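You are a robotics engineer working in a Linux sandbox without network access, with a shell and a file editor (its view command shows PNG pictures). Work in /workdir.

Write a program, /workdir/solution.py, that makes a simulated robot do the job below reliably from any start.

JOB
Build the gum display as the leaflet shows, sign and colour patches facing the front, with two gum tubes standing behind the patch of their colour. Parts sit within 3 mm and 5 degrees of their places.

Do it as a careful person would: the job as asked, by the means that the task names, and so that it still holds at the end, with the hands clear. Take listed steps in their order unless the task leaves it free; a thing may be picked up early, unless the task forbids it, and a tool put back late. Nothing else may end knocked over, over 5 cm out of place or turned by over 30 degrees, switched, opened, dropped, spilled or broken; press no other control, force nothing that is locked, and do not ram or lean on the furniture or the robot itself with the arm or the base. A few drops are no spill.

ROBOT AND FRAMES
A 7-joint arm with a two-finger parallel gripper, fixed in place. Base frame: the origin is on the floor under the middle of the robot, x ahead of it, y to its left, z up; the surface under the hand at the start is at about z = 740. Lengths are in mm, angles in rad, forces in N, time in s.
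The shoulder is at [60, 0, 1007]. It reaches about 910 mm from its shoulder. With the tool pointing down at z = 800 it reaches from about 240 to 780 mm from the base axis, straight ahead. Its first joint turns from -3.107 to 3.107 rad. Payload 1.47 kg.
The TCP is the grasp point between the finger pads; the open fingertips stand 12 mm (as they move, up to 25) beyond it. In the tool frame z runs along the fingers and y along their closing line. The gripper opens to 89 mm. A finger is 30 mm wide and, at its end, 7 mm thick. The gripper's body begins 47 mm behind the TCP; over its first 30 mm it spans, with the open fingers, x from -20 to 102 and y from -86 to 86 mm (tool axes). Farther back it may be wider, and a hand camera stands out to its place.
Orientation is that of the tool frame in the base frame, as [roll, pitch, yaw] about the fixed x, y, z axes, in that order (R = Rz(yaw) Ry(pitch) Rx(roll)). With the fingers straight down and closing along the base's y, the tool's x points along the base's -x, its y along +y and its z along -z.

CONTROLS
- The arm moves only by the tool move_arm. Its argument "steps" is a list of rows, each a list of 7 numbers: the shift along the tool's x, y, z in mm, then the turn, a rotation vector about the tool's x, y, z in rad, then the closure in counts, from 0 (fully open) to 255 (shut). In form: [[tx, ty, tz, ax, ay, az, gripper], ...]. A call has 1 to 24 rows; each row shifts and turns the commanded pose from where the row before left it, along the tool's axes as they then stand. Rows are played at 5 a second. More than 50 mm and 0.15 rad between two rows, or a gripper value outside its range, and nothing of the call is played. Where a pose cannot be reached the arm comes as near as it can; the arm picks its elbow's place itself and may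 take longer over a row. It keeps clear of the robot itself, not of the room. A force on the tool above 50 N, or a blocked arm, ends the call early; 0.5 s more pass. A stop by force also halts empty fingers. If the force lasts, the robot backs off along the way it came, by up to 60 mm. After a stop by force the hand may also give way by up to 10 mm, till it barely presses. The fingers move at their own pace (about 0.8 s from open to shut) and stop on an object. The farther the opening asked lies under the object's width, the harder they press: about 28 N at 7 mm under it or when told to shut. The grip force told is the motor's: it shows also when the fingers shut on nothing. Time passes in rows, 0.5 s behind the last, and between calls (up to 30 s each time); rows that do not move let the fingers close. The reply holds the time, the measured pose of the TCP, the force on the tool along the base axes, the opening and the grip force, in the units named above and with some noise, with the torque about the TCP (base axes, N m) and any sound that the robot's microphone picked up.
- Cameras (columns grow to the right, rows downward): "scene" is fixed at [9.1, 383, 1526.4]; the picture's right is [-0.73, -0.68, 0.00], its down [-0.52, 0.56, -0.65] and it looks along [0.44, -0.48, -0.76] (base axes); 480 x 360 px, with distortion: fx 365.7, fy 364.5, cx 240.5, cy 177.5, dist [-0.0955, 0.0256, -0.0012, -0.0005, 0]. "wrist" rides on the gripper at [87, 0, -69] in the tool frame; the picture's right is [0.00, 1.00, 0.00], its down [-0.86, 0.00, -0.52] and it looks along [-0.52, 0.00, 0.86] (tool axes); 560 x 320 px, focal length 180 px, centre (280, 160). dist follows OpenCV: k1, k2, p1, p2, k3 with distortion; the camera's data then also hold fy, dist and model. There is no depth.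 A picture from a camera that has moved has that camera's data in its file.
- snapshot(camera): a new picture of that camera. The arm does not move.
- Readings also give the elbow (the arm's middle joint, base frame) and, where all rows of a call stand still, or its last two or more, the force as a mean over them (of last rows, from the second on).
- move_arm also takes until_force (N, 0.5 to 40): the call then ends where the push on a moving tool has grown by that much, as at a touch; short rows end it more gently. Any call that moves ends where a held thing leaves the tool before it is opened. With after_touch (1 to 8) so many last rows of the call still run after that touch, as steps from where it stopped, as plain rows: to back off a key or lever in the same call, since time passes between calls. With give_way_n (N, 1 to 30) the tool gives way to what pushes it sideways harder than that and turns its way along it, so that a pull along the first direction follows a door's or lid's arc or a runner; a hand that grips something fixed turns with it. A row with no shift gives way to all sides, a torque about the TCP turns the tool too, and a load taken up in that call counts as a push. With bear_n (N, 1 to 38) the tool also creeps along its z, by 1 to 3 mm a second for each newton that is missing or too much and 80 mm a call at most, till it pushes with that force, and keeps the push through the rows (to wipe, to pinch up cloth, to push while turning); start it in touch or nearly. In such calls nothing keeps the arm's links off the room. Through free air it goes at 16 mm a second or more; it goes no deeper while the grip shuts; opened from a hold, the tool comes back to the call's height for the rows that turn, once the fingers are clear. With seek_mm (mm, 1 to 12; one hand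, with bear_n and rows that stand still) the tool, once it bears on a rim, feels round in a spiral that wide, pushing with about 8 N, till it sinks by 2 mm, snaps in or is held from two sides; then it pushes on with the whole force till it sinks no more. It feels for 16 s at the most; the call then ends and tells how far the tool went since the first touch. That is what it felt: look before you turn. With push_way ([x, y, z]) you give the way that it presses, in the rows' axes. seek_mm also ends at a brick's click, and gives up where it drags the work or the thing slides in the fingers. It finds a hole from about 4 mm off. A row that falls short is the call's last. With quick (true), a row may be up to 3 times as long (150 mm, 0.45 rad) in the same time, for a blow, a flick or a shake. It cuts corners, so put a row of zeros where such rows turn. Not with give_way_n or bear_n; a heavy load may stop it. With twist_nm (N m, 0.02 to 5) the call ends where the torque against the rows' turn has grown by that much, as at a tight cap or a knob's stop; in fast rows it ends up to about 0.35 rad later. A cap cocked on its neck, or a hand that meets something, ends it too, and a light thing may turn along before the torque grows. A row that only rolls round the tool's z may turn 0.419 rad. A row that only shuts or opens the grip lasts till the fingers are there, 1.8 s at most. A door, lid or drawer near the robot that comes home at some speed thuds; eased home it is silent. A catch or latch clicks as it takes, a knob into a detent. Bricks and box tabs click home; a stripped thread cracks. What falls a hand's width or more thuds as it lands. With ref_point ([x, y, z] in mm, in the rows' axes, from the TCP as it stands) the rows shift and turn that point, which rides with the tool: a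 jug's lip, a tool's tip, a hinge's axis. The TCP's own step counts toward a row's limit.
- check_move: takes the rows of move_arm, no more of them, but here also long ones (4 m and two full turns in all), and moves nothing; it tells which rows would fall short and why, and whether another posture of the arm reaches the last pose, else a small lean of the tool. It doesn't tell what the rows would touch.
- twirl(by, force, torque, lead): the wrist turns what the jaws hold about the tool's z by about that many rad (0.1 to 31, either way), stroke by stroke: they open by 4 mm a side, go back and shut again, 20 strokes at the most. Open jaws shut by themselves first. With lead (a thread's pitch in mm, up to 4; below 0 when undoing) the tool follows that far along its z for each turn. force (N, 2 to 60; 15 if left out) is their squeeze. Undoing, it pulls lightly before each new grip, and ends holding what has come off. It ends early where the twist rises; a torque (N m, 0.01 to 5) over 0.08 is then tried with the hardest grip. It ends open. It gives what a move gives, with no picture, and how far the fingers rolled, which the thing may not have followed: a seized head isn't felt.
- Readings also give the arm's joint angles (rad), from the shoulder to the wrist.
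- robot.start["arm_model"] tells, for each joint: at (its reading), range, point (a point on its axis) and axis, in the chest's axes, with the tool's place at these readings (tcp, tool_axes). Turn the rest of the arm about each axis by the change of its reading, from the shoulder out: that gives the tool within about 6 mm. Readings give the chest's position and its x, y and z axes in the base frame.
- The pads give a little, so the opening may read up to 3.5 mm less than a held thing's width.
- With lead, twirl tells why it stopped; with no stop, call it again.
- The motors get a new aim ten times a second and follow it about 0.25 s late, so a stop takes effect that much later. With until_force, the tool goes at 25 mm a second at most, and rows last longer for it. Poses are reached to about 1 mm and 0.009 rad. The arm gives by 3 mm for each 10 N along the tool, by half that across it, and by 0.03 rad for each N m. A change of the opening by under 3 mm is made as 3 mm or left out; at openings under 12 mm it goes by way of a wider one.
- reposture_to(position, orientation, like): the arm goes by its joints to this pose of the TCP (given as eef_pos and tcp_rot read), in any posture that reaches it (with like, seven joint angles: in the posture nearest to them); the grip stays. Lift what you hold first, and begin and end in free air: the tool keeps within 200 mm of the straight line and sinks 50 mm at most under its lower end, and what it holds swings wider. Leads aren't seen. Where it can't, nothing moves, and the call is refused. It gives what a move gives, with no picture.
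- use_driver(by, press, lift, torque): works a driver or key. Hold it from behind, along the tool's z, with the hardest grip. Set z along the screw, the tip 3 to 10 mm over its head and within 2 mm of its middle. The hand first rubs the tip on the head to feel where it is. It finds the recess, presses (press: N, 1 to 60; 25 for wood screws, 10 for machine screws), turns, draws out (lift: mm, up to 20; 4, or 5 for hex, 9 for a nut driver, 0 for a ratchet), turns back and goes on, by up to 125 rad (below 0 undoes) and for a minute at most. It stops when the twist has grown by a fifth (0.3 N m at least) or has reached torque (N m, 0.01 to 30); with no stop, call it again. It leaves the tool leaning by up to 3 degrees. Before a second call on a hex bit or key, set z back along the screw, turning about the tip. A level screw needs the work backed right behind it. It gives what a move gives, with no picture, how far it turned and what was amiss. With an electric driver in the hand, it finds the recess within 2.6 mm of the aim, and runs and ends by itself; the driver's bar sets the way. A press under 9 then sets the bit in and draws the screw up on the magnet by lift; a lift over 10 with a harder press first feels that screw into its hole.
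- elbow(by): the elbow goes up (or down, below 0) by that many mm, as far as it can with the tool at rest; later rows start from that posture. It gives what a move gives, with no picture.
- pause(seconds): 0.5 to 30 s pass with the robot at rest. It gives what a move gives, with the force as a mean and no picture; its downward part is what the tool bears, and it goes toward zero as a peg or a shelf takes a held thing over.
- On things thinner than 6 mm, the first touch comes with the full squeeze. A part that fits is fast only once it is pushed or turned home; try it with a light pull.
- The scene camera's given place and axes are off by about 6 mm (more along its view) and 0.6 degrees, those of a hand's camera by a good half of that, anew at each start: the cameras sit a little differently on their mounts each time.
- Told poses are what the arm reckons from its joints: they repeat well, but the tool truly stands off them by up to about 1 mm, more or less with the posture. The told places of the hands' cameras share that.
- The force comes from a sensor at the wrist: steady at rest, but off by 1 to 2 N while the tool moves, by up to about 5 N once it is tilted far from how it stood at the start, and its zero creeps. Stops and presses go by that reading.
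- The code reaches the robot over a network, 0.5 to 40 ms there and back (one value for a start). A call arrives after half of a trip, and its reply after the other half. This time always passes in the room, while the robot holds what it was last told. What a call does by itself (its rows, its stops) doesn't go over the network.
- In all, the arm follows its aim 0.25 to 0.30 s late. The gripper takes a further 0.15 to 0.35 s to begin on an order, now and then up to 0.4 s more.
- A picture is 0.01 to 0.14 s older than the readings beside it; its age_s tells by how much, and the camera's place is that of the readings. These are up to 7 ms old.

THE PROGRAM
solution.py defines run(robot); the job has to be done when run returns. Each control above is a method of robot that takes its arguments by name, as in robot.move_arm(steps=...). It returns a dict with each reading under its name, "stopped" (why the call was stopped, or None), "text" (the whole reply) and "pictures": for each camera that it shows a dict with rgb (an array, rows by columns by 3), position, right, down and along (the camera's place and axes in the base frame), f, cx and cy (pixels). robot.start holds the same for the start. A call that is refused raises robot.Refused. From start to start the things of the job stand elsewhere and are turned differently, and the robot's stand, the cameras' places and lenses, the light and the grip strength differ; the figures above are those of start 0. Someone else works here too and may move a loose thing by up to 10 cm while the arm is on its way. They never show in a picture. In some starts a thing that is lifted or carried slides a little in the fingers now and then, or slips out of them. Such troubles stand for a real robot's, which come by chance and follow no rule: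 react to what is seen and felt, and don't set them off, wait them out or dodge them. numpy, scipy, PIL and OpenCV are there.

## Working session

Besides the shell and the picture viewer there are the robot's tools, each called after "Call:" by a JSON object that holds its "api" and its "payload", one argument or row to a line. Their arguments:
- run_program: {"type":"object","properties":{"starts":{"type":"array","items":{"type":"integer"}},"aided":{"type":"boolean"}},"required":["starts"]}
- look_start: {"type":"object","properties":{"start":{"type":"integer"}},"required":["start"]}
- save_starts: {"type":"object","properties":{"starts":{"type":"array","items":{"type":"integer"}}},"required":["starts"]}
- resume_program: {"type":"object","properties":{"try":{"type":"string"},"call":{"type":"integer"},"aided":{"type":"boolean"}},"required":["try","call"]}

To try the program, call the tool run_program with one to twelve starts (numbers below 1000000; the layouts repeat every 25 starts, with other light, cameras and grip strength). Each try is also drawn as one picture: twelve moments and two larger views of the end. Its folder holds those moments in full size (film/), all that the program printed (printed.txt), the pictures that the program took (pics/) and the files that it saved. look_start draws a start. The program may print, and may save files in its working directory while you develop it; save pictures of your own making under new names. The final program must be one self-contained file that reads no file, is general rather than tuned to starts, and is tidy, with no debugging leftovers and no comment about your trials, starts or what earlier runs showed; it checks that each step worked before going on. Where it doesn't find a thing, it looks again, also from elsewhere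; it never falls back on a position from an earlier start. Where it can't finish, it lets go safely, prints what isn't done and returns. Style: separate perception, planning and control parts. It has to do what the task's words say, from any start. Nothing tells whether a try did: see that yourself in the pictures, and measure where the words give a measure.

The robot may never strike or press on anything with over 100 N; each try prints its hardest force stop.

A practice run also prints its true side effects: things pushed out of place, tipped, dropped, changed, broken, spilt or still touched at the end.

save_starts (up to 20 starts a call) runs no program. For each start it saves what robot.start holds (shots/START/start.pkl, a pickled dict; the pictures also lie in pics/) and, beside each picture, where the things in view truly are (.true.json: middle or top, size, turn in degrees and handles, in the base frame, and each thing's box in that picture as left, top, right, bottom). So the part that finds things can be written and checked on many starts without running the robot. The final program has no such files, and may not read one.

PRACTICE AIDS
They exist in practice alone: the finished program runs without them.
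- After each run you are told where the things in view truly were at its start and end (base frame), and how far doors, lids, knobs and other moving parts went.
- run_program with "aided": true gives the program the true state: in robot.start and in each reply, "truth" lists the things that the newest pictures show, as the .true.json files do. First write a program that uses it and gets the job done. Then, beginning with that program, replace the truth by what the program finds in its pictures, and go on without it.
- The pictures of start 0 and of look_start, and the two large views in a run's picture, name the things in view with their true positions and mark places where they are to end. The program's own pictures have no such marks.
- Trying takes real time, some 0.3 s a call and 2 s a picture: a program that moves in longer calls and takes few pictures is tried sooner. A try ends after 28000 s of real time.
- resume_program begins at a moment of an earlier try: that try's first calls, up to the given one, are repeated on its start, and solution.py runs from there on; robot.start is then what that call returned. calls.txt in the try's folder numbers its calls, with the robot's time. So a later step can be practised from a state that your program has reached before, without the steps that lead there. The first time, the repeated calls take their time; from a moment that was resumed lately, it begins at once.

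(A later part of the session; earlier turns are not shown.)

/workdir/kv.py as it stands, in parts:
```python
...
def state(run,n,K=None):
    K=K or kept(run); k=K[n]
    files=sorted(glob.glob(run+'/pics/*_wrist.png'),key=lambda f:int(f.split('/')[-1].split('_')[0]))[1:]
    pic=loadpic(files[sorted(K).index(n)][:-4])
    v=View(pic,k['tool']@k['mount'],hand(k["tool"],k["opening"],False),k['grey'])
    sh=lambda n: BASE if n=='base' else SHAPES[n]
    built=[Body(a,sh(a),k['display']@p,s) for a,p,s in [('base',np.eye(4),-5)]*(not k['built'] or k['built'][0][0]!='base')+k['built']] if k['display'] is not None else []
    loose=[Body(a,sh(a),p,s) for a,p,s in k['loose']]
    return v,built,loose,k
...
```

Call:
{"api": "run_program", "payload": {
  "starts": [1036,1037,1038,1039,1040,1041,1042,1043,1044,1045,1046,1047]
}}

```text
start 1036: the program ran to its end; ended at 1025 s after 634 calls; force stops 0; side effects: none; picture: runs/069_start1036/film.png
truly, at the start (base frame, mm): side panel middle [482.0, -285.0, 802.0], turned -90.0 degrees; side panel middle [482.0, -399.0, 802.0], turned -90.0 degrees; step block middle [462.0, 134.0, 763.0], turned -90.0 degrees; low wall middle [280.0, 107.0, 776.0], turned -90.0 degrees; medium wall middle [356.0, 107.0, 785.0], turned -90.0 degrees; tall wall middle [318.0, 107.0, 790.0], turned -90.0 degrees; lane divider middle [482.0, -247.0, 777.0], turned -90.0 degrees; lane divider middle [482.0, -323.0, 777.0], turned -90.0 degrees; lane divider middle [482.0, -361.0, 777.0], turned -90.0 degrees; sign post middle [540.0, 175.0, 820.0], turned -90.0 degrees; sign post middle [540.0, 95.0, 820.0], turned -90.0 degrees; header sign middle [394.0, 107.0, 789.0], turned -90.0 degrees; teal gum tube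 middle [358.0, -248.0, 787.0], turned -55.0 degrees; teal gum tube middle [290.0, -316.0, 787.0], turned -106.0 degrees; orange gum tube middle [358.0, -384.0, 787.0], turned -21.0 degrees; orange gum tube middle [290.0, -180.0, 787.0], turned -140.0 degrees
truly, at the end (base frame, mm): side panel middle [494.0, -190.0, 806.0], turned -90.0 degrees; side panel middle [495.0, -1.0, 806.0], turned -90.0 degrees; step block middle [519.0, -95.0, 785.0], turned -90.0 degrees; low wall middle [446.0, -95.0, 794.0], turned -90.0 degrees; medium wall middle [494.0, -96.0, 803.0], turned -90.0 degrees; tall wall middle [542.0, -96.0, 808.0], turned -90.0 degrees; lane divider middle [494.0, -48.0, 825.0], turned -90.0 degrees; lane divider middle [494.0, -96.0, 825.0], turned -90.0 degrees; lane divider middle [494.0, -143.0, 825.0], turned -90.0 degrees; sign post middle [571.0, -20.0, 824.0], turned -90.0 degrees; sign post middle [571.0, -170.0, 824.0], turned -90.0 degrees; header sign middle [571.0, -96.0, 898.0], turned -90.0 degrees; teal gum tube middle [518.0, -25.0, 837.0], turned -6.0 degrees; teal gum tube middle [470.0, -25.0, 809.0], turned -58.0 degrees; orange gum tube middle [470.0, -72.0, 809.0], turned 60.0 degrees; orange gum tube middle [518.0, -72.0, 837.0], turned -65.0 degrees
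The display is built and stocked.

start 1037: the program ran to its end; ended at 975 s after 610 calls; force stops 0; side effects: none; picture: runs/069_start1037/film.png
truly, at the start (base frame, mm): side panel middle [482.0, -285.0, 802.0], turned -90.0 degrees; side panel middle [482.0, -399.0, 802.0], turned -90.0 degrees; step block middle [462.0, 134.0, 763.0], turned -90.0 degrees; low wall middle [280.0, 107.0, 776.0], turned -90.0 degrees; medium wall middle [356.0, 107.0, 785.0], turned -90.0 degrees; tall wall middle [318.0, 107.0, 790.0], turned -90.0 degrees; lane divider middle [482.0, -247.0, 777.0], turned -90.0 degrees; lane divider middle [482.0, -323.0, 777.0], turned -90.0 degrees; lane divider middle [482.0, -361.0, 777.0], turned -90.0 degrees; sign post middle [540.0, 175.0, 820.0], turned -90.0 degrees; sign post middle [540.0, 95.0, 820.0], turned -90.0 degrees; header sign middle [394.0, 107.0, 789.0], turned -90.0 degrees; teal gum tube middle [358.0, -248.0, 787.0], turned -55.0 degrees; teal gum tube middle [290.0, -316.0, 787.0], turned -106.0 degrees; orange gum tube middle [358.0, -384.0, 787.0], turned -21.0 degrees; orange gum tube middle [290.0, -180.0, 787.0], turned -140.0 degrees
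truly, at the end (base frame, mm): side panel middle [494.0, -190.0, 806.0], turned -90.0 degrees; side panel middle [494.0, 0.0, 806.0], turned -90.0 degrees; step block middle [519.0, -95.0, 785.0], turned -90.0 degrees; low wall middle [446.0, -95.0, 794.0], turned -90.0 degrees; medium wall middle [494.0, -95.0, 803.0], turned -90.0 degrees; tall wall middle [542.0, -95.0, 808.0], turned -90.0 degrees; lane divider middle [494.0, -47.0, 825.0], turned -90.0 degrees; lane divider middle [494.0, -95.0, 825.0], turned -90.0 degrees; lane divider middle [494.0, -142.0, 825.0], turned -90.0 degrees; sign post middle [571.0, -20.0, 824.0], turned -90.0 degrees; sign post middle [570.0, -170.0, 824.0], turned -90.0 degrees; header sign middle [571.0, -94.0, 898.0], turned -90.0 degrees; teal gum tube middle [518.0, -23.0, 837.0], turned 23.0 degrees; teal gum tube middle [470.0, -24.0, 809.0], turned -58.0 degrees; orange gum tube middle [470.0, -71.0, 809.0], turned 60.0 degrees; orange gum tube middle [519.0, -71.0, 837.0], turned -66.0 degrees
The display is built and stocked.

start 1038: the program ran to its end; ended at 1595 s after 936 calls; force stops 0; side effects: none; picture: runs/069_start1038/film.png
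truly, at the start (base frame, mm): side panel middle [648.0, 104.0, 802.0], turned -45.0 degrees; side panel middle [729.0, 23.0, 802.0], turned -45.0 degrees; step block middle [338.0, 386.0, 763.0], turned -45.0 degrees; low wall middle [228.0, 238.0, 776.0], turned -45.0 degrees; medium wall middle [282.0, 292.0, 785.0], turned -45.0 degrees; tall wall middle [255.0, 265.0, 790.0], turned -45.0 degrees; lane divider middle [622.0, 131.0, 777.0], turned -45.0 degrees; lane divider middle [675.0, 77.0, 777.0], turned -45.0 degrees; lane divider middle [702.0, 50.0, 777.0], turned -45.0 degrees; sign post middle [364.0, 470.0, 820.0], turned -45.0 degrees; sign post middle [421.0, 414.0, 820.0], turned -45.0 degrees; header sign middle [309.0, 319.0, 789.0], turned -45.0 degrees; teal gum tube middle [526.0, 45.0, 787.0], turned 136.0 degrees; teal gum tube middle [535.0, -54.0, 787.0], turned -61.0 degrees; orange gum tube middle [631.0, -54.0, 787.0], turned 24.0 degrees; orange gum tube middle [438.0, 43.0, 787.0], turned -95.0 degrees
truly, at the end (base frame, mm): side panel middle [577.0, 171.0, 814.0], turned -45.0 degrees; side panel middle [445.0, 305.0, 814.0], turned -45.0 degrees; step block middle [538.0, 264.0, 785.0], turned -45.0 degrees; low wall middle [228.0, 239.0, 776.0], turned -45.0 degrees; medium wall middle [294.0, 306.0, 788.0], turned -45.0 degrees; tall wall middle [577.0, 299.0, 783.0], turned -50.0 degrees; lane divider middle [621.0, 131.0, 777.0], turned -45.0 degrees; lane divider middle [675.0, 77.0, 777.0], turned -45.0 degrees; lane divider middle [702.0, 50.0, 777.0], turned -45.0 degrees; sign post middle [364.0, 470.0, 820.0], turned -45.0 degrees; sign post middle [421.0, 414.0, 820.0], turned -45.0 degrees; header sign middle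 [311.0, 321.0, 789.0], turned -45.0 degrees; teal gum tube middle [526.0, 45.0, 787.0], turned 136.0 degrees; teal gum tube middle [535.0, -54.0, 787.0], turned -61.0 degrees; orange gum tube middle [631.0, -54.0, 787.0], turned 24.0 degrees; orange gum tube middle [438.0, 42.0, 787.0], turned -95.0 degrees
medium wall: it does not go in
medium wall: it does not go in
medium wall: it does not go in
medium wall: things have been moved
medium wall: it does not go in
Stopped: the hand has no room to take the medium wall.
Not in place: medium wall, low wall, lane divider, lane divider, lane divider, sign post, sign post, header sign, teal gum tube, orange gum tube, purple gum tube, white gum tube, teal gum tube, orange gum tube, purple gum tube, white gum tube.

start 1039: the program ran to its end; ended at 990 s after 612 calls; force stops 0; side effects: none; picture: runs/069_start1039/film.png
truly, at the start (base frame, mm): side panel middle [578.0, 245.0, 802.0], turned -45.0 degrees; side panel middle [658.0, 165.0, 802.0], turned -45.0 degrees; step block middle [267.0, 528.0, 763.0], turned -45.0 degrees; low wall middle [158.0, 380.0, 776.0], turned -45.0 degrees; medium wall middle [211.0, 433.0, 785.0], turned -45.0 degrees; tall wall middle [184.0, 407.0, 790.0], turned -45.0 degrees; lane divider middle [551.0, 272.0, 777.0], turned -45.0 degrees; lane divider middle [605.0, 219.0, 777.0], turned -45.0 degrees; lane divider middle [631.0, 192.0, 777.0], turned -45.0 degrees; sign post middle [293.0, 612.0, 820.0], turned -45.0 degrees; sign post middle [350.0, 555.0, 820.0], turned -45.0 degrees; header sign middle [238.0, 460.0, 789.0], turned -45.0 degrees; teal gum tube middle [464.0, 184.0, 787.0], turned -10.0 degrees; teal gum tube middle [464.0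, 88.0, 787.0], turned -61.0 degrees; orange gum tube middle [560.0, 88.0, 787.0], turned 24.0 degrees; orange gum tube middle [356.0, 198.0, 787.0], turned -28.0 degrees
truly, at the end (base frame, mm): side panel middle [520.0, 321.0, 806.0], turned -45.0 degrees; side panel middle [385.0, 456.0, 806.0], turned -45.0 degrees; step block middle [469.0, 406.0, 785.0], turned -45.0 degrees; low wall middle [418.0, 354.0, 794.0], turned -45.0 degrees; medium wall middle [452.0, 388.0, 803.0], turned -45.0 degrees; tall wall middle [486.0, 422.0, 808.0], turned -45.0 degrees; lane divider middle [419.0, 422.0, 825.0], turned -45.0 degrees; lane divider middle [453.0, 388.0, 825.0], turned -45.0 degrees; lane divider middle [486.0, 354.0, 825.0], turned -45.0 degrees; sign post middle [453.0, 496.0, 824.0], turned -45.0 degrees; sign post middle [559.0, 389.0, 824.0], turned -45.0 degrees; header sign middle [506.0, 443.0, 898.0], turned -45.0 degrees; teal gum tube middle [419.0, 455.0, 837.0], turned 57.0 degrees; teal gum tube middle [385.0, 421.0, 809.0], turned -27.0 degrees; orange gum tube middle [419.0, 387.0, 809.0], turned 94.0 degrees; orange gum tube middle [454.0, 422.0, 837.0], turned 30.0 degrees
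The display is built and stocked.

start 1040: the program ran to its end; ended at 970 s after 609 calls; force stops 0; side effects: none; picture: runs/069_start1040/film.png
truly, at the start (base frame, mm): side panel middle [648.0, 104.0, 802.0], turned -45.0 degrees; side panel middle [729.0, 23.0, 802.0], turned -45.0 degrees; step block middle [338.0, 386.0, 763.0], turned -45.0 degrees; low wall middle [228.0, 238.0, 776.0], turned -45.0 degrees; medium wall middle [282.0, 292.0, 785.0], turned -45.0 degrees; tall wall middle [255.0, 265.0, 790.0], turned -45.0 degrees; lane divider middle [622.0, 131.0, 777.0], turned -45.0 degrees; lane divider middle [675.0, 77.0, 777.0], turned -45.0 degrees; lane divider middle [702.0, 50.0, 777.0], turned -45.0 degrees; sign post middle [364.0, 470.0, 820.0], turned -45.0 degrees; sign post middle [421.0, 414.0, 820.0], turned -45.0 degrees; header sign middle [309.0, 319.0, 789.0], turned -45.0 degrees; teal gum tube middle [535.0, 43.0, 787.0], turned -10.0 degrees; teal gum tube middle [535.0, -54.0, 787.0], turned -61.0 degrees; orange gum tube middle [631.0, -54.0, 787.0], turned 24.0 degrees; orange gum tube middle [438.0, 43.0, 787.0], turned -95.0 degrees
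truly, at the end (base frame, mm): side panel middle [590.0, 180.0, 806.0], turned -45.0 degrees; side panel middle [456.0, 314.0, 806.0], turned -45.0 degrees; step block middle [540.0, 265.0, 785.0], turned -45.0 degrees; low wall middle [489.0, 213.0, 794.0], turned -45.0 degrees; medium wall middle [523.0, 246.0, 803.0], turned -45.0 degrees; tall wall middle [557.0, 280.0, 808.0], turned -45.0 degrees; lane divider middle [490.0, 280.0, 825.0], turned -45.0 degrees; lane divider middle [523.0, 246.0, 825.0], turned -45.0 degrees; lane divider middle [557.0, 212.0, 825.0], turned -45.0 degrees; sign post middle [524.0, 354.0, 824.0], turned -45.0 degrees; sign post middle [630.0, 248.0, 824.0], turned -45.0 degrees; header sign middle [577.0, 301.0, 898.0], turned -45.0 degrees; teal gum tube middle [490.0, 314.0, 837.0], turned 74.0 degrees; teal gum tube middle [455.0, 280.0, 809.0], turned -11.0 degrees; orange gum tube middle [489.0, 246.0, 809.0], turned 108.0 degrees; orange gum tube middle [523.0, 280.0, 837.0], turned -12.0 degrees
The display is built and stocked.

start 1041: the program ran to its end; ended at 1205 s after 737 calls; force stops 0; side effects: none; picture: runs/069_start1041/film.png
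truly, at the start (base frame, mm): side panel middle [482.0, -335.0, 802.0], turned -90.0 degrees; side panel middle [482.0, -449.0, 802.0], turned -90.0 degrees; step block middle [435.0, 82.0, 763.0], turned 93.0 degrees; low wall middle [280.0, 57.0, 776.0], turned -90.0 degrees; medium wall middle [356.0, 57.0, 785.0], turned -90.0 degrees; tall wall middle [318.0, 57.0, 790.0], turned -90.0 degrees; lane divider middle [482.0, -297.0, 777.0], turned -90.0 degrees; lane divider middle [482.0, -373.0, 777.0], turned -90.0 degrees; lane divider middle [482.0, -411.0, 777.0], turned -90.0 degrees; sign post middle [540.0, 125.0, 820.0], turned -90.0 degrees; sign post middle [540.0, 45.0, 820.0], turned -90.0 degrees; header sign middle [394.0, 57.0, 789.0], turned -90.0 degrees; teal gum tube middle [358.0, -298.0, 787.0], turned -55.0 degrees; teal gum tube middle [290.0, -366.0, 787.0], turned -106.0 degrees; orange gum tube middle [358.0, -434.0, 787.0], turned -21.0 degrees; orange gum tube middle [298.0, -216.0, 787.0], turned 124.0 degrees
truly, at the end (base frame, mm): side panel middle [494.0, -240.0, 806.0], turned -90.0 degrees; side panel middle [494.0, -50.0, 806.0], turned -90.0 degrees; step block middle [518.0, -145.0, 785.0], turned 90.0 degrees; low wall middle [446.0, -145.0, 794.0], turned -90.0 degrees; medium wall middle [494.0, -145.0, 803.0], turned -90.0 degrees; tall wall middle [542.0, -146.0, 808.0], turned -90.0 degrees; lane divider middle [494.0, -98.0, 825.0], turned -90.0 degrees; lane divider middle [494.0, -145.0, 825.0], turned -90.0 degrees; lane divider middle [494.0, -193.0, 825.0], turned -90.0 degrees; sign post middle [571.0, -70.0, 824.0], turned -91.0 degrees; sign post middle [571.0, -220.0, 824.0], turned -91.0 degrees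; header sign middle [571.0, -145.0, 898.0], turned -90.0 degrees; teal gum tube middle [518.0, -73.0, 837.0], turned 29.0 degrees; teal gum tube middle [470.0, -74.0, 809.0], turned -55.0 degrees; orange gum tube middle [470.0, -122.0, 809.0], turned 64.0 degrees; orange gum tube middle [518.0, -122.0, 837.0], turned -157.0 degrees
step block: it had to be moved before it could be taken the right way
white gum tube: it slipped out of the fingers
white gum tube: it had to be moved before it could be taken the right way
The display is built and stocked.

start 1042: the program ran to its end; ended at 1005 s after 627 calls; force stops 0; side effects: none; picture: runs/069_start1042/film.png
truly, at the start (base frame, mm): side panel middle [578.0, 245.0, 802.0], turned -45.0 degrees; side panel middle [658.0, 165.0, 802.0], turned -45.0 degrees; step block middle [267.0, 528.0, 763.0], turned -45.0 degrees; low wall middle [158.0, 380.0, 776.0], turned -45.0 degrees; medium wall middle [211.0, 433.0, 785.0], turned -45.0 degrees; tall wall middle [184.0, 407.0, 790.0], turned -45.0 degrees; lane divider middle [551.0, 272.0, 777.0], turned -45.0 degrees; lane divider middle [605.0, 219.0, 777.0], turned -45.0 degrees; lane divider middle [631.0, 192.0, 777.0], turned -45.0 degrees; sign post middle [293.0, 612.0, 820.0], turned -45.0 degrees; sign post middle [350.0, 555.0, 820.0], turned -45.0 degrees; header sign middle [238.0, 460.0, 789.0], turned -45.0 degrees; teal gum tube middle [464.0, 184.0, 787.0], turned -10.0 degrees; teal gum tube middle [464.0, 88.0, 787.0], turned -61.0 degrees; orange gum tube middle [560.0, 88.0, 787.0], turned 24.0 degrees; orange gum tube middle [368.0, 184.0, 787.0], turned -95.0 degrees
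truly, at the end (base frame, mm): side panel middle [519.0, 321.0, 806.0], turned -45.0 degrees; side panel middle [385.0, 456.0, 806.0], turned -45.0 degrees; step block middle [469.0, 406.0, 785.0], turned -45.0 degrees; low wall middle [418.0, 354.0, 794.0], turned -45.0 degrees; medium wall middle [452.0, 388.0, 803.0], turned -45.0 degrees; tall wall middle [486.0, 422.0, 808.0], turned -45.0 degrees; lane divider middle [419.0, 422.0, 825.0], turned -45.0 degrees; lane divider middle [452.0, 388.0, 825.0], turned -45.0 degrees; lane divider middle [486.0, 354.0, 825.0], turned -45.0 degrees; sign post middle [453.0, 496.0, 824.0], turned -44.0 degrees; sign post middle [559.0, 389.0, 824.0], turned -46.0 degrees; header sign middle [506.0, 442.0, 898.0], turned -45.0 degrees; teal gum tube middle [418.0, 455.0, 837.0], turned 55.0 degrees; teal gum tube middle [384.0, 421.0, 809.0], turned -27.0 degrees; orange gum tube middle [418.0, 387.0, 809.0], turned 94.0 degrees; orange gum tube middle [452.0, 422.0, 837.0], turned -34.0 degrees
The display is built and stocked.

start 1043: the program ran to its end; ended at 2752 s after 1567 calls; force stops 0; side effects: none; picture: runs/069_start1043/film.png
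truly, at the start (base frame, mm): side panel middle [578.0, 245.0, 802.0], turned -45.0 degrees; side panel middle [658.0, 165.0, 802.0], turned -45.0 degrees; step block middle [267.0, 528.0, 763.0], turned -45.0 degrees; low wall middle [158.0, 380.0, 776.0], turned -45.0 degrees; medium wall middle [211.0, 433.0, 785.0], turned -45.0 degrees; tall wall middle [184.0, 407.0, 790.0], turned -45.0 degrees; lane divider middle [551.0, 272.0, 777.0], turned -45.0 degrees; lane divider middle [605.0, 219.0, 777.0], turned -45.0 degrees; lane divider middle [631.0, 192.0, 777.0], turned -45.0 degrees; sign post middle [293.0, 612.0, 820.0], turned -45.0 degrees; sign post middle [350.0, 555.0, 820.0], turned -45.0 degrees; header sign middle [238.0, 460.0, 789.0], turned -45.0 degrees; teal gum tube middle [464.0, 184.0, 787.0], turned -10.0 degrees; teal gum tube middle [454.0, 76.0, 787.0], turned -119.0 degrees; orange gum tube middle [560.0, 88.0, 787.0], turned 24.0 degrees; orange gum tube middle [368.0, 184.0, 787.0], turned -95.0 degrees
truly, at the end (base frame, mm): side panel middle [519.0, 322.0, 806.0], turned -45.0 degrees; side panel middle [385.0, 456.0, 806.0], turned -45.0 degrees; step block middle [468.0, 406.0, 785.0], turned -45.0 degrees; low wall middle [418.0, 356.0, 794.0], turned -45.0 degrees; medium wall middle [452.0, 389.0, 803.0], turned -45.0 degrees; tall wall middle [486.0, 423.0, 808.0], turned -45.0 degrees; lane divider middle [337.0, 275.0, 773.0], turned 135.0 degrees; lane divider middle [418.0, 423.0, 825.0], turned -45.0 degrees; lane divider middle [452.0, 389.0, 825.0], turned -46.0 degrees; sign post middle [293.0, 612.0, 820.0], turned -45.0 degrees; sign post middle [350.0, 555.0, 820.0], turned -45.0 degrees; header sign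 middle [238.0, 460.0, 789.0], turned -45.0 degrees; teal gum tube middle [659.0, 165.0, 803.0], turned 13.0 degrees; teal gum tube middle [454.0, 77.0, 787.0], turned -119.0 degrees; orange gum tube middle [560.0, 88.0, 787.0], turned 24.0 degrees; orange gum tube middle [360.0, 181.0, 787.0], turned -97.0 degrees
lane divider: it slipped out of the fingers
lane divider: the fingers did not close on it
lane divider: room had to be made round it
lane divider: room had to be made round it
lane divider: room had to be made round it
lane divider: room had to be made round it
lane divider: room had to be made round it
lane divider: room had to be made round it
lane divider: it had to be moved before it could be taken the right way
lane divider: things have been moved
lane divider: things have been moved
lane divider: it had to be moved before it could be taken the right way
lane divider: it had to be moved before it could be taken the right way
lane divider: it had to be moved before it could be taken the right way
lane divider: it had to be moved before it could be taken the right way
lane divider: it had to be moved before it could be taken the right way
lane divider: it had to be moved before it could be taken the right way
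lane divider: it had to be moved before it could be taken the right way
lane divider: it had to be moved before it could be taken the right way
lane divider: it had to be moved before it could be taken the right way
lane divider: it had to be moved before it could be taken the right way
lane divider: it had to be moved before it could be taken the right way
lane divider: it had to be moved before it could be taken the right way
lane divider: it had to be moved before it could be taken the right way
lane divider: it had to be moved before it could be taken the right way
lane divider: it had to be moved before it could be taken the right way
lane divider: it had to be moved before it could be taken the right way
lane divider: it had to be moved before it could be taken the right way
lane divider: it had to be moved before it could be taken the right way
lane divider: it had to be moved before it could be taken the right way
Stopped: the lane divider could not be put in place.
Not in place: lane divider, sign post, sign post, header sign, teal gum tube, orange gum tube, purple gum tube, white gum tube, teal gum tube, orange gum tube, purple gum tube, white gum tube.

start 1044: the program ran to its end; ended at 968 s after 660 calls; force stops 0; side effects: none; picture: runs/069_start1044/film.png
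truly, at the start (base frame, mm): side panel middle [719.0, 175.0, 802.0], turned -45.0 degrees; side panel middle [800.0, 94.0, 802.0], turned -45.0 degrees; step block middle [409.0, 457.0, 763.0], turned -45.0 degrees; low wall middle [299.0, 309.0, 776.0], turned -45.0 degrees; medium wall middle [353.0, 363.0, 785.0], turned -45.0 degrees; tall wall middle [326.0, 336.0, 790.0], turned -45.0 degrees; lane divider middle [692.0, 202.0, 777.0], turned -45.0 degrees; lane divider middle [746.0, 148.0, 777.0], turned -45.0 degrees; lane divider middle [773.0, 121.0, 777.0], turned -45.0 degrees; sign post middle [435.0, 541.0, 820.0], turned -45.0 degrees; sign post middle [491.0, 484.0, 820.0], turned -45.0 degrees; header sign middle [380.0, 390.0, 789.0], turned -45.0 degrees; teal gum tube middle [605.0, 113.0, 787.0], turned -10.0 degrees; teal gum tube middle [605.0, 17.0, 787.0], turned -61.0 degrees; orange gum tube middle [708.0, 36.0, 787.0], turned 34.0 degrees; orange gum tube middle [509.0, 113.0, 787.0], turned -95.0 degrees
truly, at the end (base frame, mm): side panel middle [661.0, 251.0, 806.0], turned -45.0 degrees; side panel middle [527.0, 385.0, 806.0], turned -45.0 degrees; step block middle [610.0, 335.0, 785.0], turned -45.0 degrees; low wall middle [560.0, 284.0, 794.0], turned -45.0 degrees; medium wall middle [594.0, 318.0, 803.0], turned -45.0 degrees; tall wall middle [628.0, 352.0, 808.0], turned -45.0 degrees; lane divider middle [560.0, 351.0, 825.0], turned -45.0 degrees; lane divider middle [593.0, 318.0, 825.0], turned -45.0 degrees; lane divider middle [628.0, 284.0, 825.0], turned -45.0 degrees; sign post middle [595.0, 425.0, 824.0], turned -45.0 degrees; sign post middle [701.0, 319.0, 824.0], turned -45.0 degrees; header sign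 middle [648.0, 372.0, 898.0], turned -45.0 degrees; teal gum tube middle [561.0, 385.0, 837.0], turned 67.0 degrees; teal gum tube middle [527.0, 351.0, 809.0], turned -17.0 degrees; orange gum tube middle [559.0, 317.0, 809.0], turned 111.0 degrees; orange gum tube middle [594.0, 352.0, 837.0], turned -20.0 degrees
The display is built and stocked.

start 1045: the program ran to its end; ended at 997 s after 624 calls; force stops 0; side effects: none; picture: runs/069_start1045/film.png
truly, at the start (base frame, mm): side panel middle [613.0, 210.0, 802.0], turned -45.0 degrees; side panel middle [694.0, 130.0, 802.0], turned -45.0 degrees; step block middle [303.0, 492.0, 763.0], turned -45.0 degrees; low wall middle [193.0, 344.0, 776.0], turned -45.0 degrees; medium wall middle [247.0, 398.0, 785.0], turned -45.0 degrees; tall wall middle [220.0, 371.0, 790.0], turned -45.0 degrees; lane divider middle [586.0, 237.0, 777.0], turned -45.0 degrees; lane divider middle [640.0, 183.0, 777.0], turned -45.0 degrees; lane divider middle [667.0, 156.0, 777.0], turned -45.0 degrees; sign post middle [329.0, 576.0, 820.0], turned -45.0 degrees; sign post middle [385.0, 520.0, 820.0], turned -45.0 degrees; header sign middle [274.0, 425.0, 789.0], turned -45.0 degrees; teal gum tube middle [499.0, 149.0, 787.0], turned -10.0 degrees; teal gum tube middle [499.0, 52.0, 787.0], turned -61.0 degrees; orange gum tube middle [595.0, 52.0, 787.0], turned 24.0 degrees; orange gum tube middle [405.0, 159.0, 787.0], turned 39.0 degrees
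truly, at the end (base frame, mm): side panel middle [555.0, 286.0, 806.0], turned -45.0 degrees; side panel middle [421.0, 421.0, 806.0], turned -45.0 degrees; step block middle [504.0, 370.0, 785.0], turned -45.0 degrees; low wall middle [454.0, 320.0, 794.0], turned -45.0 degrees; medium wall middle [488.0, 354.0, 803.0], turned -45.0 degrees; tall wall middle [522.0, 388.0, 808.0], turned -45.0 degrees; lane divider middle [454.0, 388.0, 825.0], turned -45.0 degrees; lane divider middle [488.0, 354.0, 825.0], turned -45.0 degrees; lane divider middle [521.0, 320.0, 825.0], turned -45.0 degrees; sign post middle [488.0, 460.0, 824.0], turned -45.0 degrees; sign post middle [594.0, 354.0, 824.0], turned -45.0 degrees; header sign middle [541.0, 407.0, 898.0], turned -45.0 degrees; teal gum tube middle [455.0, 421.0, 837.0], turned 33.0 degrees; teal gum tube middle [420.0, 387.0, 809.0], turned -22.0 degrees; orange gum tube middle [455.0, 353.0, 809.0], turned 98.0 degrees; orange gum tube middle [488.0, 387.0, 837.0], turned 106.0 degrees
The display is built and stocked.

start 1046: the program ran to its end; ended at 1012 s after 626 calls; force stops 0; side effects: none; picture: runs/069_start1046/film.png
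truly, at the start (base frame, mm): side panel middle [613.0, 210.0, 802.0], turned -45.0 degrees; side panel middle [694.0, 130.0, 802.0], turned -45.0 degrees; step block middle [303.0, 492.0, 763.0], turned -45.0 degrees; low wall middle [193.0, 344.0, 776.0], turned -45.0 degrees; medium wall middle [247.0, 398.0, 785.0], turned -45.0 degrees; tall wall middle [220.0, 371.0, 790.0], turned -45.0 degrees; lane divider middle [586.0, 237.0, 777.0], turned -45.0 degrees; lane divider middle [640.0, 183.0, 777.0], turned -45.0 degrees; lane divider middle [667.0, 156.0, 777.0], turned -45.0 degrees; sign post middle [329.0, 576.0, 820.0], turned -45.0 degrees; sign post middle [385.0, 520.0, 820.0], turned -45.0 degrees; header sign middle [274.0, 425.0, 789.0], turned -45.0 degrees; teal gum tube middle [499.0, 149.0, 787.0], turned -10.0 degrees; teal gum tube middle [499.0, 52.0, 787.0], turned -61.0 degrees; orange gum tube middle [595.0, 52.0, 787.0], turned 24.0 degrees; orange gum tube middle [403.0, 149.0, 787.0], turned -95.0 degrees
truly, at the end (base frame, mm): side panel middle [555.0, 286.0, 806.0], turned -45.0 degrees; side panel middle [420.0, 420.0, 806.0], turned -45.0 degrees; step block middle [504.0, 370.0, 785.0], turned -45.0 degrees; low wall middle [454.0, 319.0, 794.0], turned -45.0 degrees; medium wall middle [487.0, 353.0, 803.0], turned -45.0 degrees; tall wall middle [521.0, 387.0, 808.0], turned -45.0 degrees; lane divider middle [454.0, 386.0, 825.0], turned -45.0 degrees; lane divider middle [488.0, 353.0, 825.0], turned -44.0 degrees; lane divider middle [521.0, 319.0, 825.0], turned -45.0 degrees; sign post middle [488.0, 460.0, 824.0], turned -45.0 degrees; sign post middle [594.0, 354.0, 824.0], turned -44.0 degrees; header sign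 middle [541.0, 407.0, 898.0], turned -45.0 degrees; teal gum tube middle [454.0, 420.0, 837.0], turned 33.0 degrees; teal gum tube middle [419.0, 386.0, 809.0], turned -22.0 degrees; orange gum tube middle [454.0, 353.0, 809.0], turned 99.0 degrees; orange gum tube middle [488.0, 387.0, 837.0], turned -27.0 degrees
The display is built and stocked.

start 1047: the program ran to its end; ended at 1084 s after 677 calls; force stops 0; side effects: none; picture: runs/069_start1047/film.png
truly, at the start (base frame, mm): side panel middle [684.0, 139.0, 802.0], turned -45.0 degrees; side panel middle [764.0, 59.0, 802.0], turned -45.0 degrees; step block middle [373.0, 422.0, 763.0], turned -45.0 degrees; low wall middle [264.0, 274.0, 776.0], turned -45.0 degrees; medium wall middle [317.0, 327.0, 785.0], turned -45.0 degrees; tall wall middle [291.0, 301.0, 790.0], turned -45.0 degrees; lane divider middle [657.0, 166.0, 777.0], turned -45.0 degrees; lane divider middle [711.0, 113.0, 777.0], turned -45.0 degrees; lane divider middle [737.0, 86.0, 777.0], turned -45.0 degrees; sign post middle [399.0, 506.0, 820.0], turned -45.0 degrees; sign post middle [456.0, 449.0, 820.0], turned -45.0 degrees; header sign middle [344.0, 354.0, 789.0], turned -45.0 degrees; teal gum tube middle [588.0, 88.0, 787.0], turned -101.0 degrees; teal gum tube middle [570.0, -18.0, 787.0], turned -61.0 degrees; orange gum tube middle [666.0, -18.0, 787.0], turned 24.0 degrees; orange gum tube middle [474.0, 78.0, 787.0], turned -95.0 degrees
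truly, at the end (base frame, mm): side panel middle [625.0, 215.0, 806.0], turned -45.0 degrees; side panel middle [491.0, 349.0, 806.0], turned -45.0 degrees; step block middle [575.0, 299.0, 785.0], turned 135.0 degrees; low wall middle [524.0, 248.0, 794.0], turned -45.0 degrees; medium wall middle [558.0, 282.0, 803.0], turned -45.0 degrees; tall wall middle [592.0, 316.0, 808.0], turned -45.0 degrees; lane divider middle [524.0, 316.0, 825.0], turned -45.0 degrees; lane divider middle [558.0, 282.0, 825.0], turned -45.0 degrees; lane divider middle [591.0, 248.0, 825.0], turned -45.0 degrees; sign post middle [559.0, 389.0, 824.0], turned -45.0 degrees; sign post middle [665.0, 283.0, 824.0], turned -45.0 degrees; header sign middle [612.0, 336.0, 898.0], turned -45.0 degrees; teal gum tube middle [524.0, 349.0, 837.0], turned -21.0 degrees; teal gum tube middle [490.0, 315.0, 809.0], turned -14.0 degrees; orange gum tube middle [524.0, 281.0, 809.0], turned 105.0 degrees; orange gum tube middle [559.0, 316.0, 837.0], turned -16.0 degrees
step block: things have been moved
step block: it had to be moved before it could be taken the right way
The display is built and stocked.
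```

```bash
cd /workdir; ls runs/069_start1038/pics/*wrist.png | sed 's/.*\///; s/_wrist.png//' | tr '\n' ' '; echo;  ls runs/069_start1038/film; awk '{printf "%s:%s:%s ", $1,$2,substr($4,1,4)}' runs/069_start1038/calls.txt | cut -c1400-5200
```

```text
000 008 012 015 019 022 026 029 034 037 042 045 049 052 055 059 062 065 069 072 077 082 088 111 115 120 126 153 158 163 169 182 186 191 196 200 209 219 223 229 233 241 245 246 251 254 255 260 278 279 282 285 289 292 299 303 309 312 313 317 320 321 326 329 330 334 397 505 628 629 632 636 639 642 646 649 653 656 661 665 671 674 675 679 683 684 688 691 692 697 710 711 714 717 720 723 728 732 735 738 742 746 750 754 759 762 765 768 771 774 778 781 784 788 791 794 797 806 809 812 816 819 822 825 829 832 836 839 842 846 849 852 855 858 861 865 868 871 874 877 881 884 887 890 893 896 899 902 908 912 917 927 934 943 950 956 965 968 978 979 983 986 989 992 
00_0s.png
01_44s.png
02_104s.png
03_170s.png
04_241s.png
05_395s.png
06_543s.png
07_785s.png
08_921s.png
09_1139s.png
10_1348s.png
11_1595s.png
e 107:146.3:move 108:146.3:snap 109:147.6:move 110:148.5:move 111:149.7:move 112:150.8:move 113:152.0:move 114:153.2:move 115:154.3:move 116:158.1:move 117:158.8:move 118:159.8:move 119:160.8:move 120:161.7:move 121:162.7:move 122:163.7:move 123:164.6:move 124:165.6:move 125:166.3:move 126:168.1:move 127:170.1:move 128:172.1:move 129:173.9:move 130:176.6:move 131:177.8:move 132:177.8:snap 133:180.7:chec 134:180.9:chec 135:186.1:move 136:186.1:snap 137:189.5:move 138:190.4:move 139:192.6:move 140:192.6:snap 141:194.6:move 142:198.8:move 143:200.6:move 144:201.5:move 145:201.6:snap 146:203.0:move 147:204.0:move 148:205.1:move 149:206.3:move 150:207.4:move 151:208.6:move 152:209.8:move 153:214.2:move 154:216.2:move 155:217.6:move 156:218.7:move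 157:218.7:snap 158:220.0:chec 159:220.1:chec 160:224.5:move 161:224.6:snap 162:228.1:move 163:229.1:move 164:230.8:move 165:230.8:snap 166:232.9:move 167:237.1:move 168:238.9:move 169:239.8:move 170:239.9:snap 171:240.9:move 172:241.9:move 173:241.9:snap 174:243.4:move 175:244.4:move 176:249.8:move 177:254.8:move 178:256.2:move 179:257.8:move 180:259.0:move 181:259.0:snap 182:259.5:chec 183:260.9:move 184:266.3:move 185:268.3:move 186:269.7:move 187:271.3:chec 188:271.4:chec 189:274.6:move 190:274.6:snap 191:278.1:move 192:279.0:move 193:280.8:move 194:280.8:snap 195:282.8:move 196:286.6:move 197:288.4:move 198:289.3:move 199:289.4:snap 200:290.9:move 201:291.9:move 202:297.4:move 203:297.4:snap 204:314.7:move 205:321.1:move 206:324.9:move 207:326.7:move 208:328.4:move 209:329.4:move 210:329.4:snap 211:329.9:chec 212:334.3:move 213:334.3:snap 214:334.9:snap 215:339.4:move 216:340.6:move 217:342.4:move 218:343.3:move 219:343.3:snap 220:343.8:chec 221:348.2:move 222:348.2:snap 223:348.8:snap 224:353.5:move 225:355.3:move 226:356.2:move 227:356.3:snap 228:357.4:move 229:358.3:move 230:359.5:move 231:360.6:move 232:361.8:move 233:366.6:move 234:368.1:move 235:369.8:move 236:371.2:move 237:373.2:move 238:374.3:move 239:374.3:chec 240:377.1:move 241:379.3:repo 242:379.3:chec 243:381.9:move 244:381.9:snap 245:382.6:snap 246:382.9:chec 247:387.6:move 248:387.6:snap 249:387.6:chec 250:392.4:move 251:392.5:snap 252:392.5:chec 253:394.7:move 254:394.7:snap 255:394.8:chec 256:399.4:move 257:399.4:snap 258:416.2:chec 259:416.3:chec 260:421.7:move 261:424.2:move 262:425.4:move 263:425.4:snap 264:429.0:move 265:430.0:move 266:431.8:move 267:431.8:snap 268:433.8:move 269:437.6:move 270:439.4:move 271:440.4:move 272:440.4:snap 273:440.9:chec 274:445.3:move 275:445.3:snap 276:445.8:snap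 277:450.3:move 278:452.1:move 279:453.1:move 280:453.1:snap 281:453.5:chec 282:458.0:move 283:458.0:snap 284:458.6:snap 285:463.2:move 286:464.9:move 287:465.9:move 288:465.9:snap 289:466.4:chec 290:470.9:move 291:470.9:snap 292:471.4:snap 293:476.2:move 294:478.0:move 295:478.9:move 296:478.9:snap 297:480.0:move 298:481.0:move 299:482.1:move 300:483.3:move 301:484.5:move 302:485.6:move 303:486.8:move 304:489.8:move 305:490.5:move 306:491.5:move 307:492.5:move 308:493.4:move 309:494.4:move 310:495.3:move 311:496.3:move 312:497.3:move 313:498.2:move 314:499.2:move 315:500.8:move 316:501.7:move 317:502.9:move 318:506.2:move 319:507.0:move 320:508.0:move 321:508.9:move 322:509.9:move 323:510.9:move 324:511.8:move 325:512.8:move 326:513.7:move 327:514.7:move 328:515.7:move 329:517.4:move 330:518.4:move 331:519.5:move 332:523.5:move 333:524.2:move 334:525.2:move 335:526.2:move 336:527.1:move 337:528.1:move 338:529.0:move 339:530.0:move 340:531.0:move 341:531.9:move 342:532.9:move 343:533.7:move 344:534.9:move 345:535.7:move 346:536.9:move 347:537.7:move 348:538.9:move 349:539.6:move 350:541.0:move 351:542.0:move 352:543.3:move 353:545.9:move 354:547.6:move 355:548.6:move 356:548.6:snap 357:549.7:move 358:550.6:move 359:551.8:move 360:
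```

View /workdir/runs/069_start1038/film.png

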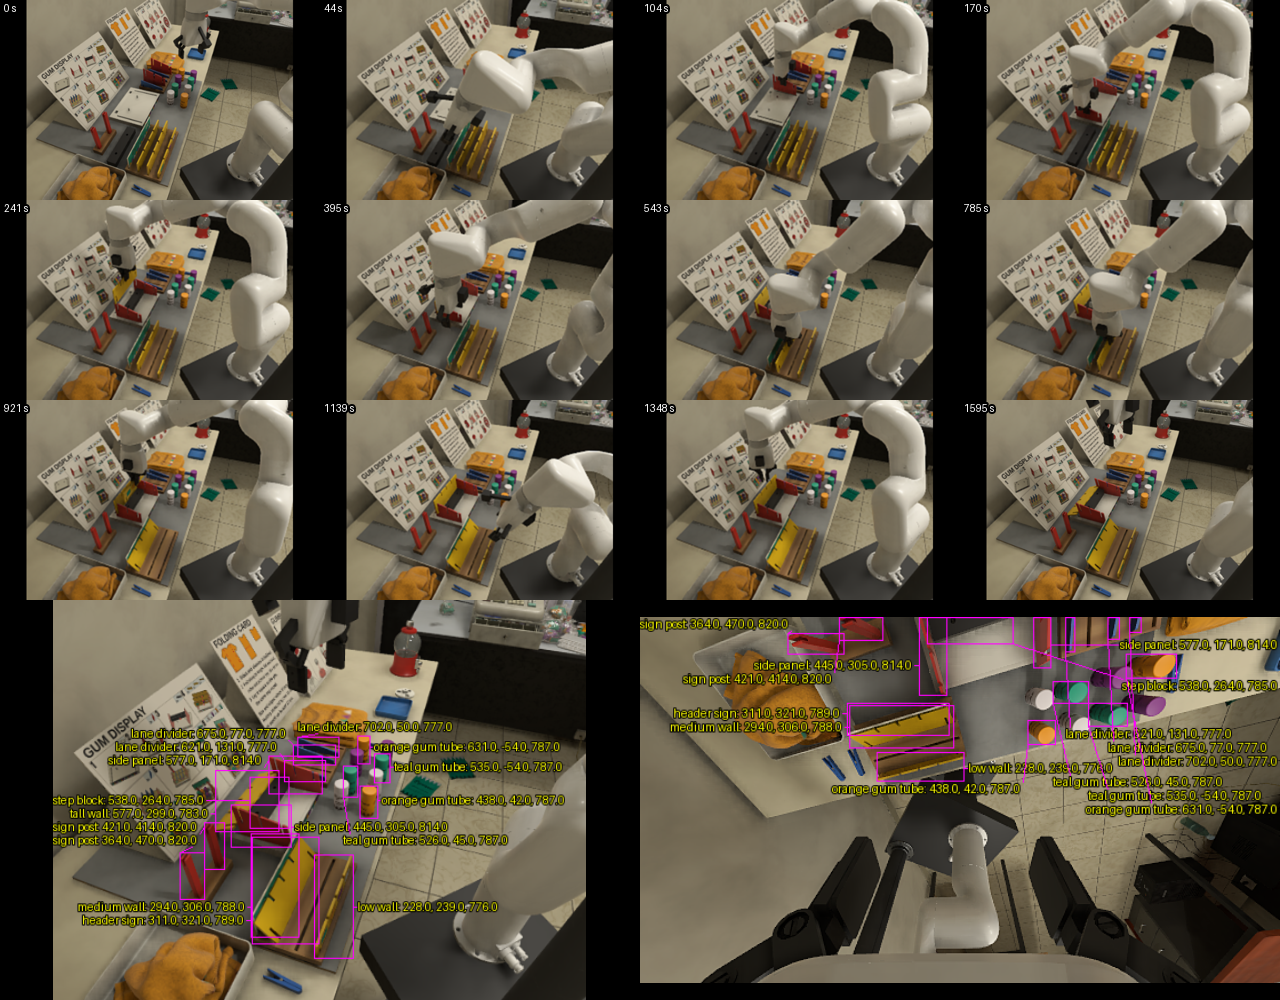

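View /workdir/runs/069_start1043/film.png

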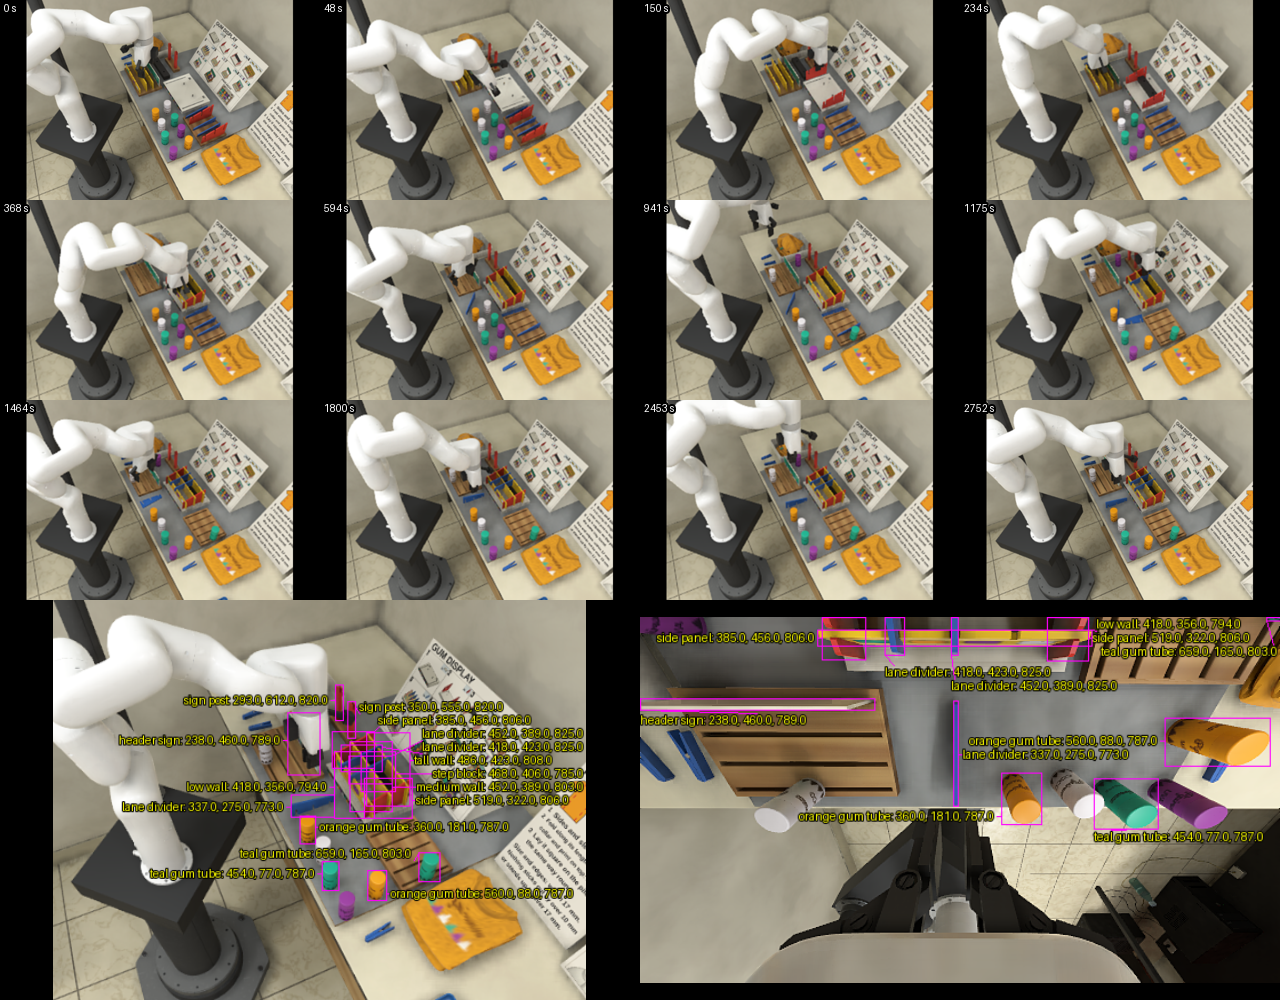

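```bash
cd /workdir && python3 - <<'E'
import cv2,glob,numpy as np
ims=[]
for n in '209 219 229 233 241 245 246 251 254 260 278 279'.split():
    im=cv2.imread('runs/069_start1038/pics/%s_wrist.png'%n); cv2.putText(im,n,(5,25),0,0.9,(0,255,255),2); ims.append(im)
cv2.imwrite('tmp/a.png',np.vstack([np.hstack(ims[i:i+3]) for i in range(0,12,3)]))
E
python3 - <<'E'
import glob,json
L=[l.split() for l in open('/workdir/runs/069_start1038/calls.txt')]
sn=[(l[0],l[1]) for l in L if l[3]=='snapshot']
fs=sorted(glob.glob('/workdir/runs/069_start1038/pics/*.png'))[2:]
print(' '.join('%s=%s'%(f.split('/')[-1][:3],s[0]) for f,s in list(zip(fs,sn))[22:72]))
E
cat src/e_arm.py | grep -v "^$" | sed -n 60,175p
```

```text
088=76 111=95 115=99 120=103 126=108 153=132 158=136 163=140 169=145 182=157 186=161 191=165 196=170 200=173 209=181 219=190 223=194 229=199 233=203 241=210 245=213 246=214 251=219 254=222 255=223 260=227 278=244 279=245 282=248 285=251 289=254 292=257 299=263 303=267 309=272 312=275 313=276 317=280 320=283 321=284 326=288 329=291 330=292 334=296 397=356 505=460 628=580 629=581 632=584 636=587
                return False
        return True
    def reaches(self, *poses):
        """Whether the tool can go to these poses, one after another, with some reach to spare."""
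        path, poses = [], tuple(shifted(target, 4 * unit(target[:3, 3] * (1, 1, 0))) for target in poses)
        for before, after in zip((self.aim,) + poses, poses):
            path += between(before, after, np.linspace(0, 1, 1 + min(3, MOST_ROWS // len(poses)))[1:])
        with suppress(Setback):
            return "every row is in reach" in self.order(self.robot.check_move, steps=self.rows(path)[0])["text"]
        return False
    def unwind(self):
        """Goes high over the bench and takes a plain posture there, with all joints far from their ends."""
        angle, rise = azimuth(self.aim), Z * max(PARKING_LEVEL - self.aim[2, 3], 0)
        share = next((share for share in (1, 0.6, 0.3) if self.reaches(shifted(self.aim, share * rise))), 0)
        inward = turn(Z * angle) @ X * -120 * (share < 1)  # a stretched arm has to draw in on its way up
        self.move(shifted(self.aim, share * rise), shifted(self.aim, rise + inward))
        rotation = Rotation.from_matrix(tool_turn(angle + np.pi)).as_euler("xyz")
        position = turn(Z * angle) @ (420, 0, PARKING_LEVEL)
        with suppress(Setback):
            self.reading = self.order(self.robot.reposture_to, position=position.tolist(),
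                                      orientation=rotation.tolist(), like=[float(angle), *PLAIN_POSTURE])
        note("unwound", self.reading["joint angles"], self.reading["stopped"])  #DEV
        self.aim = self.tool
    def path(self, poses, stride):
        return [stop for before, after in zip((self.aim,) + poses, poses) for stop in way(before, after, stride)]
    def move(self, *poses, stride=42.0):
        """Goes through free air by way of the poses and comes to rest at the last."""
        if not self.play(self.path(poses, stride) + [poses[-1]] * 2):
            nearly = [index for index, via in enumerate(poses[:-1]) if separation(self.tool, via) < 20]
            if nearly and not self.reading["stopped"]:  # a pose on the way lay just out of reach
                return self.move(*poses[nearly[-1] + 1:], stride=stride)
            setback = Bump("the arm met something") if self.reading["stopped"] else OutOfReach("the arm fell short")
            self.rest(4)
            raise setback
        error = offset(self.tool, poses[-1])
        if np.linalg.norm(error[:3]) > 1.3 or np.abs(error[3:]).max() > 0.009:
            note("move error", error * [1, 1, 1, 1e3, 1e3, 1e3])  #DEV
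            self.aim = self.tool
            self.play(self.path(poses[-1:], stride) + [poses[-1]] * 2)
    def feel(self, *poses, stride=2.0, force=4.0):
        """Goes slowly by way of the poses till the tool touches something; False if it did."""
        return self.play(self.path(poses, stride), until_force=force)
    def shift(self, shift, stride=2.0, force=4.0):
        """Feels its way straight along the shift."""
        return self.feel(shifted(self.aim, shift), stride=stride, force=force)
    def snug_up(self, direction, most):
        """Creeps along the direction, a mm at a time, till something pushes back; False if nothing does."""
        self.rest()
        unloaded = np.array(self.reading["force"])
        for _ in range(most):
            self.play([shifted(self.aim, direction)] * 2)
            note("   snug", self.tool[:3, 3] @ direction, (unloaded - self.reading["force"]) @ direction, self.reading["force"])  #DEV
            if (unloaded - self.reading["force"]) @ direction > 2:
                return True
        return False
    def seek(self):
        """Pushes down on what the tool rests on and feels round for a way in."""
        self.play([self.aim] * 2, bear_n=8, seek_mm=4, push_way=[*map(float, -self.aim[2, :3])])
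        self.aim = self.tool
    def bear(self, path, direction, force):
        """Follows the path while the tool keeps pushing along the direction."""
        self.play(path, bear_n=force, push_way=[*map(float, direction @ self.aim[:3, :3])])
        self.aim = self.tool
    def rest(self, rows=2):
        self.play([self.aim] * rows)
    def open_to(self, opening):
        self.closure, self.grip_width = closure_for(opening), 0.0
        self.rest(3)
        note("   opened", opening, self.opening, np.array(self.reading["joint angles"]))  #DEV
    def grip(self, width):
        """Shuts the fingers; False if they did not stop on something of that width."""
        self.closure = SHUT
        self.rest(3)
        note("   closed", self.opening, self.reading["finger_force"], self.reading["force"])  #DEV
        if abs(self.opening - width) > 0.15 * width + 1:
            return False
        self.grip_width = width
        return True
    def line_up(self, goal, points):
        """Brings points that ride with the tool as near to their level place as the motors' steps allow."""
        best, least = None, np.inf
        for _ in range(4):
            tool = self.tool
            misses = (carry(goal, points) - carry(tool, points))[:, :2]
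            worst = np.linalg.norm(misses, axis=1).max()
            if worst < least:
                best, least = self.aim, worst
            if least < 0.5:
                return
            spin = turn(Z * 0.7 * wrapped(tool_yaw(goal) - tool_yaw(tool)))
            self.play([pose(self.aim[:3, 3] + [*0.7 * misses.mean(axis=0), 0], spin @ self.aim[:3, :3])] * 3)
        note("   line up", least)  #DEV
        self.play([best] * 3)
```

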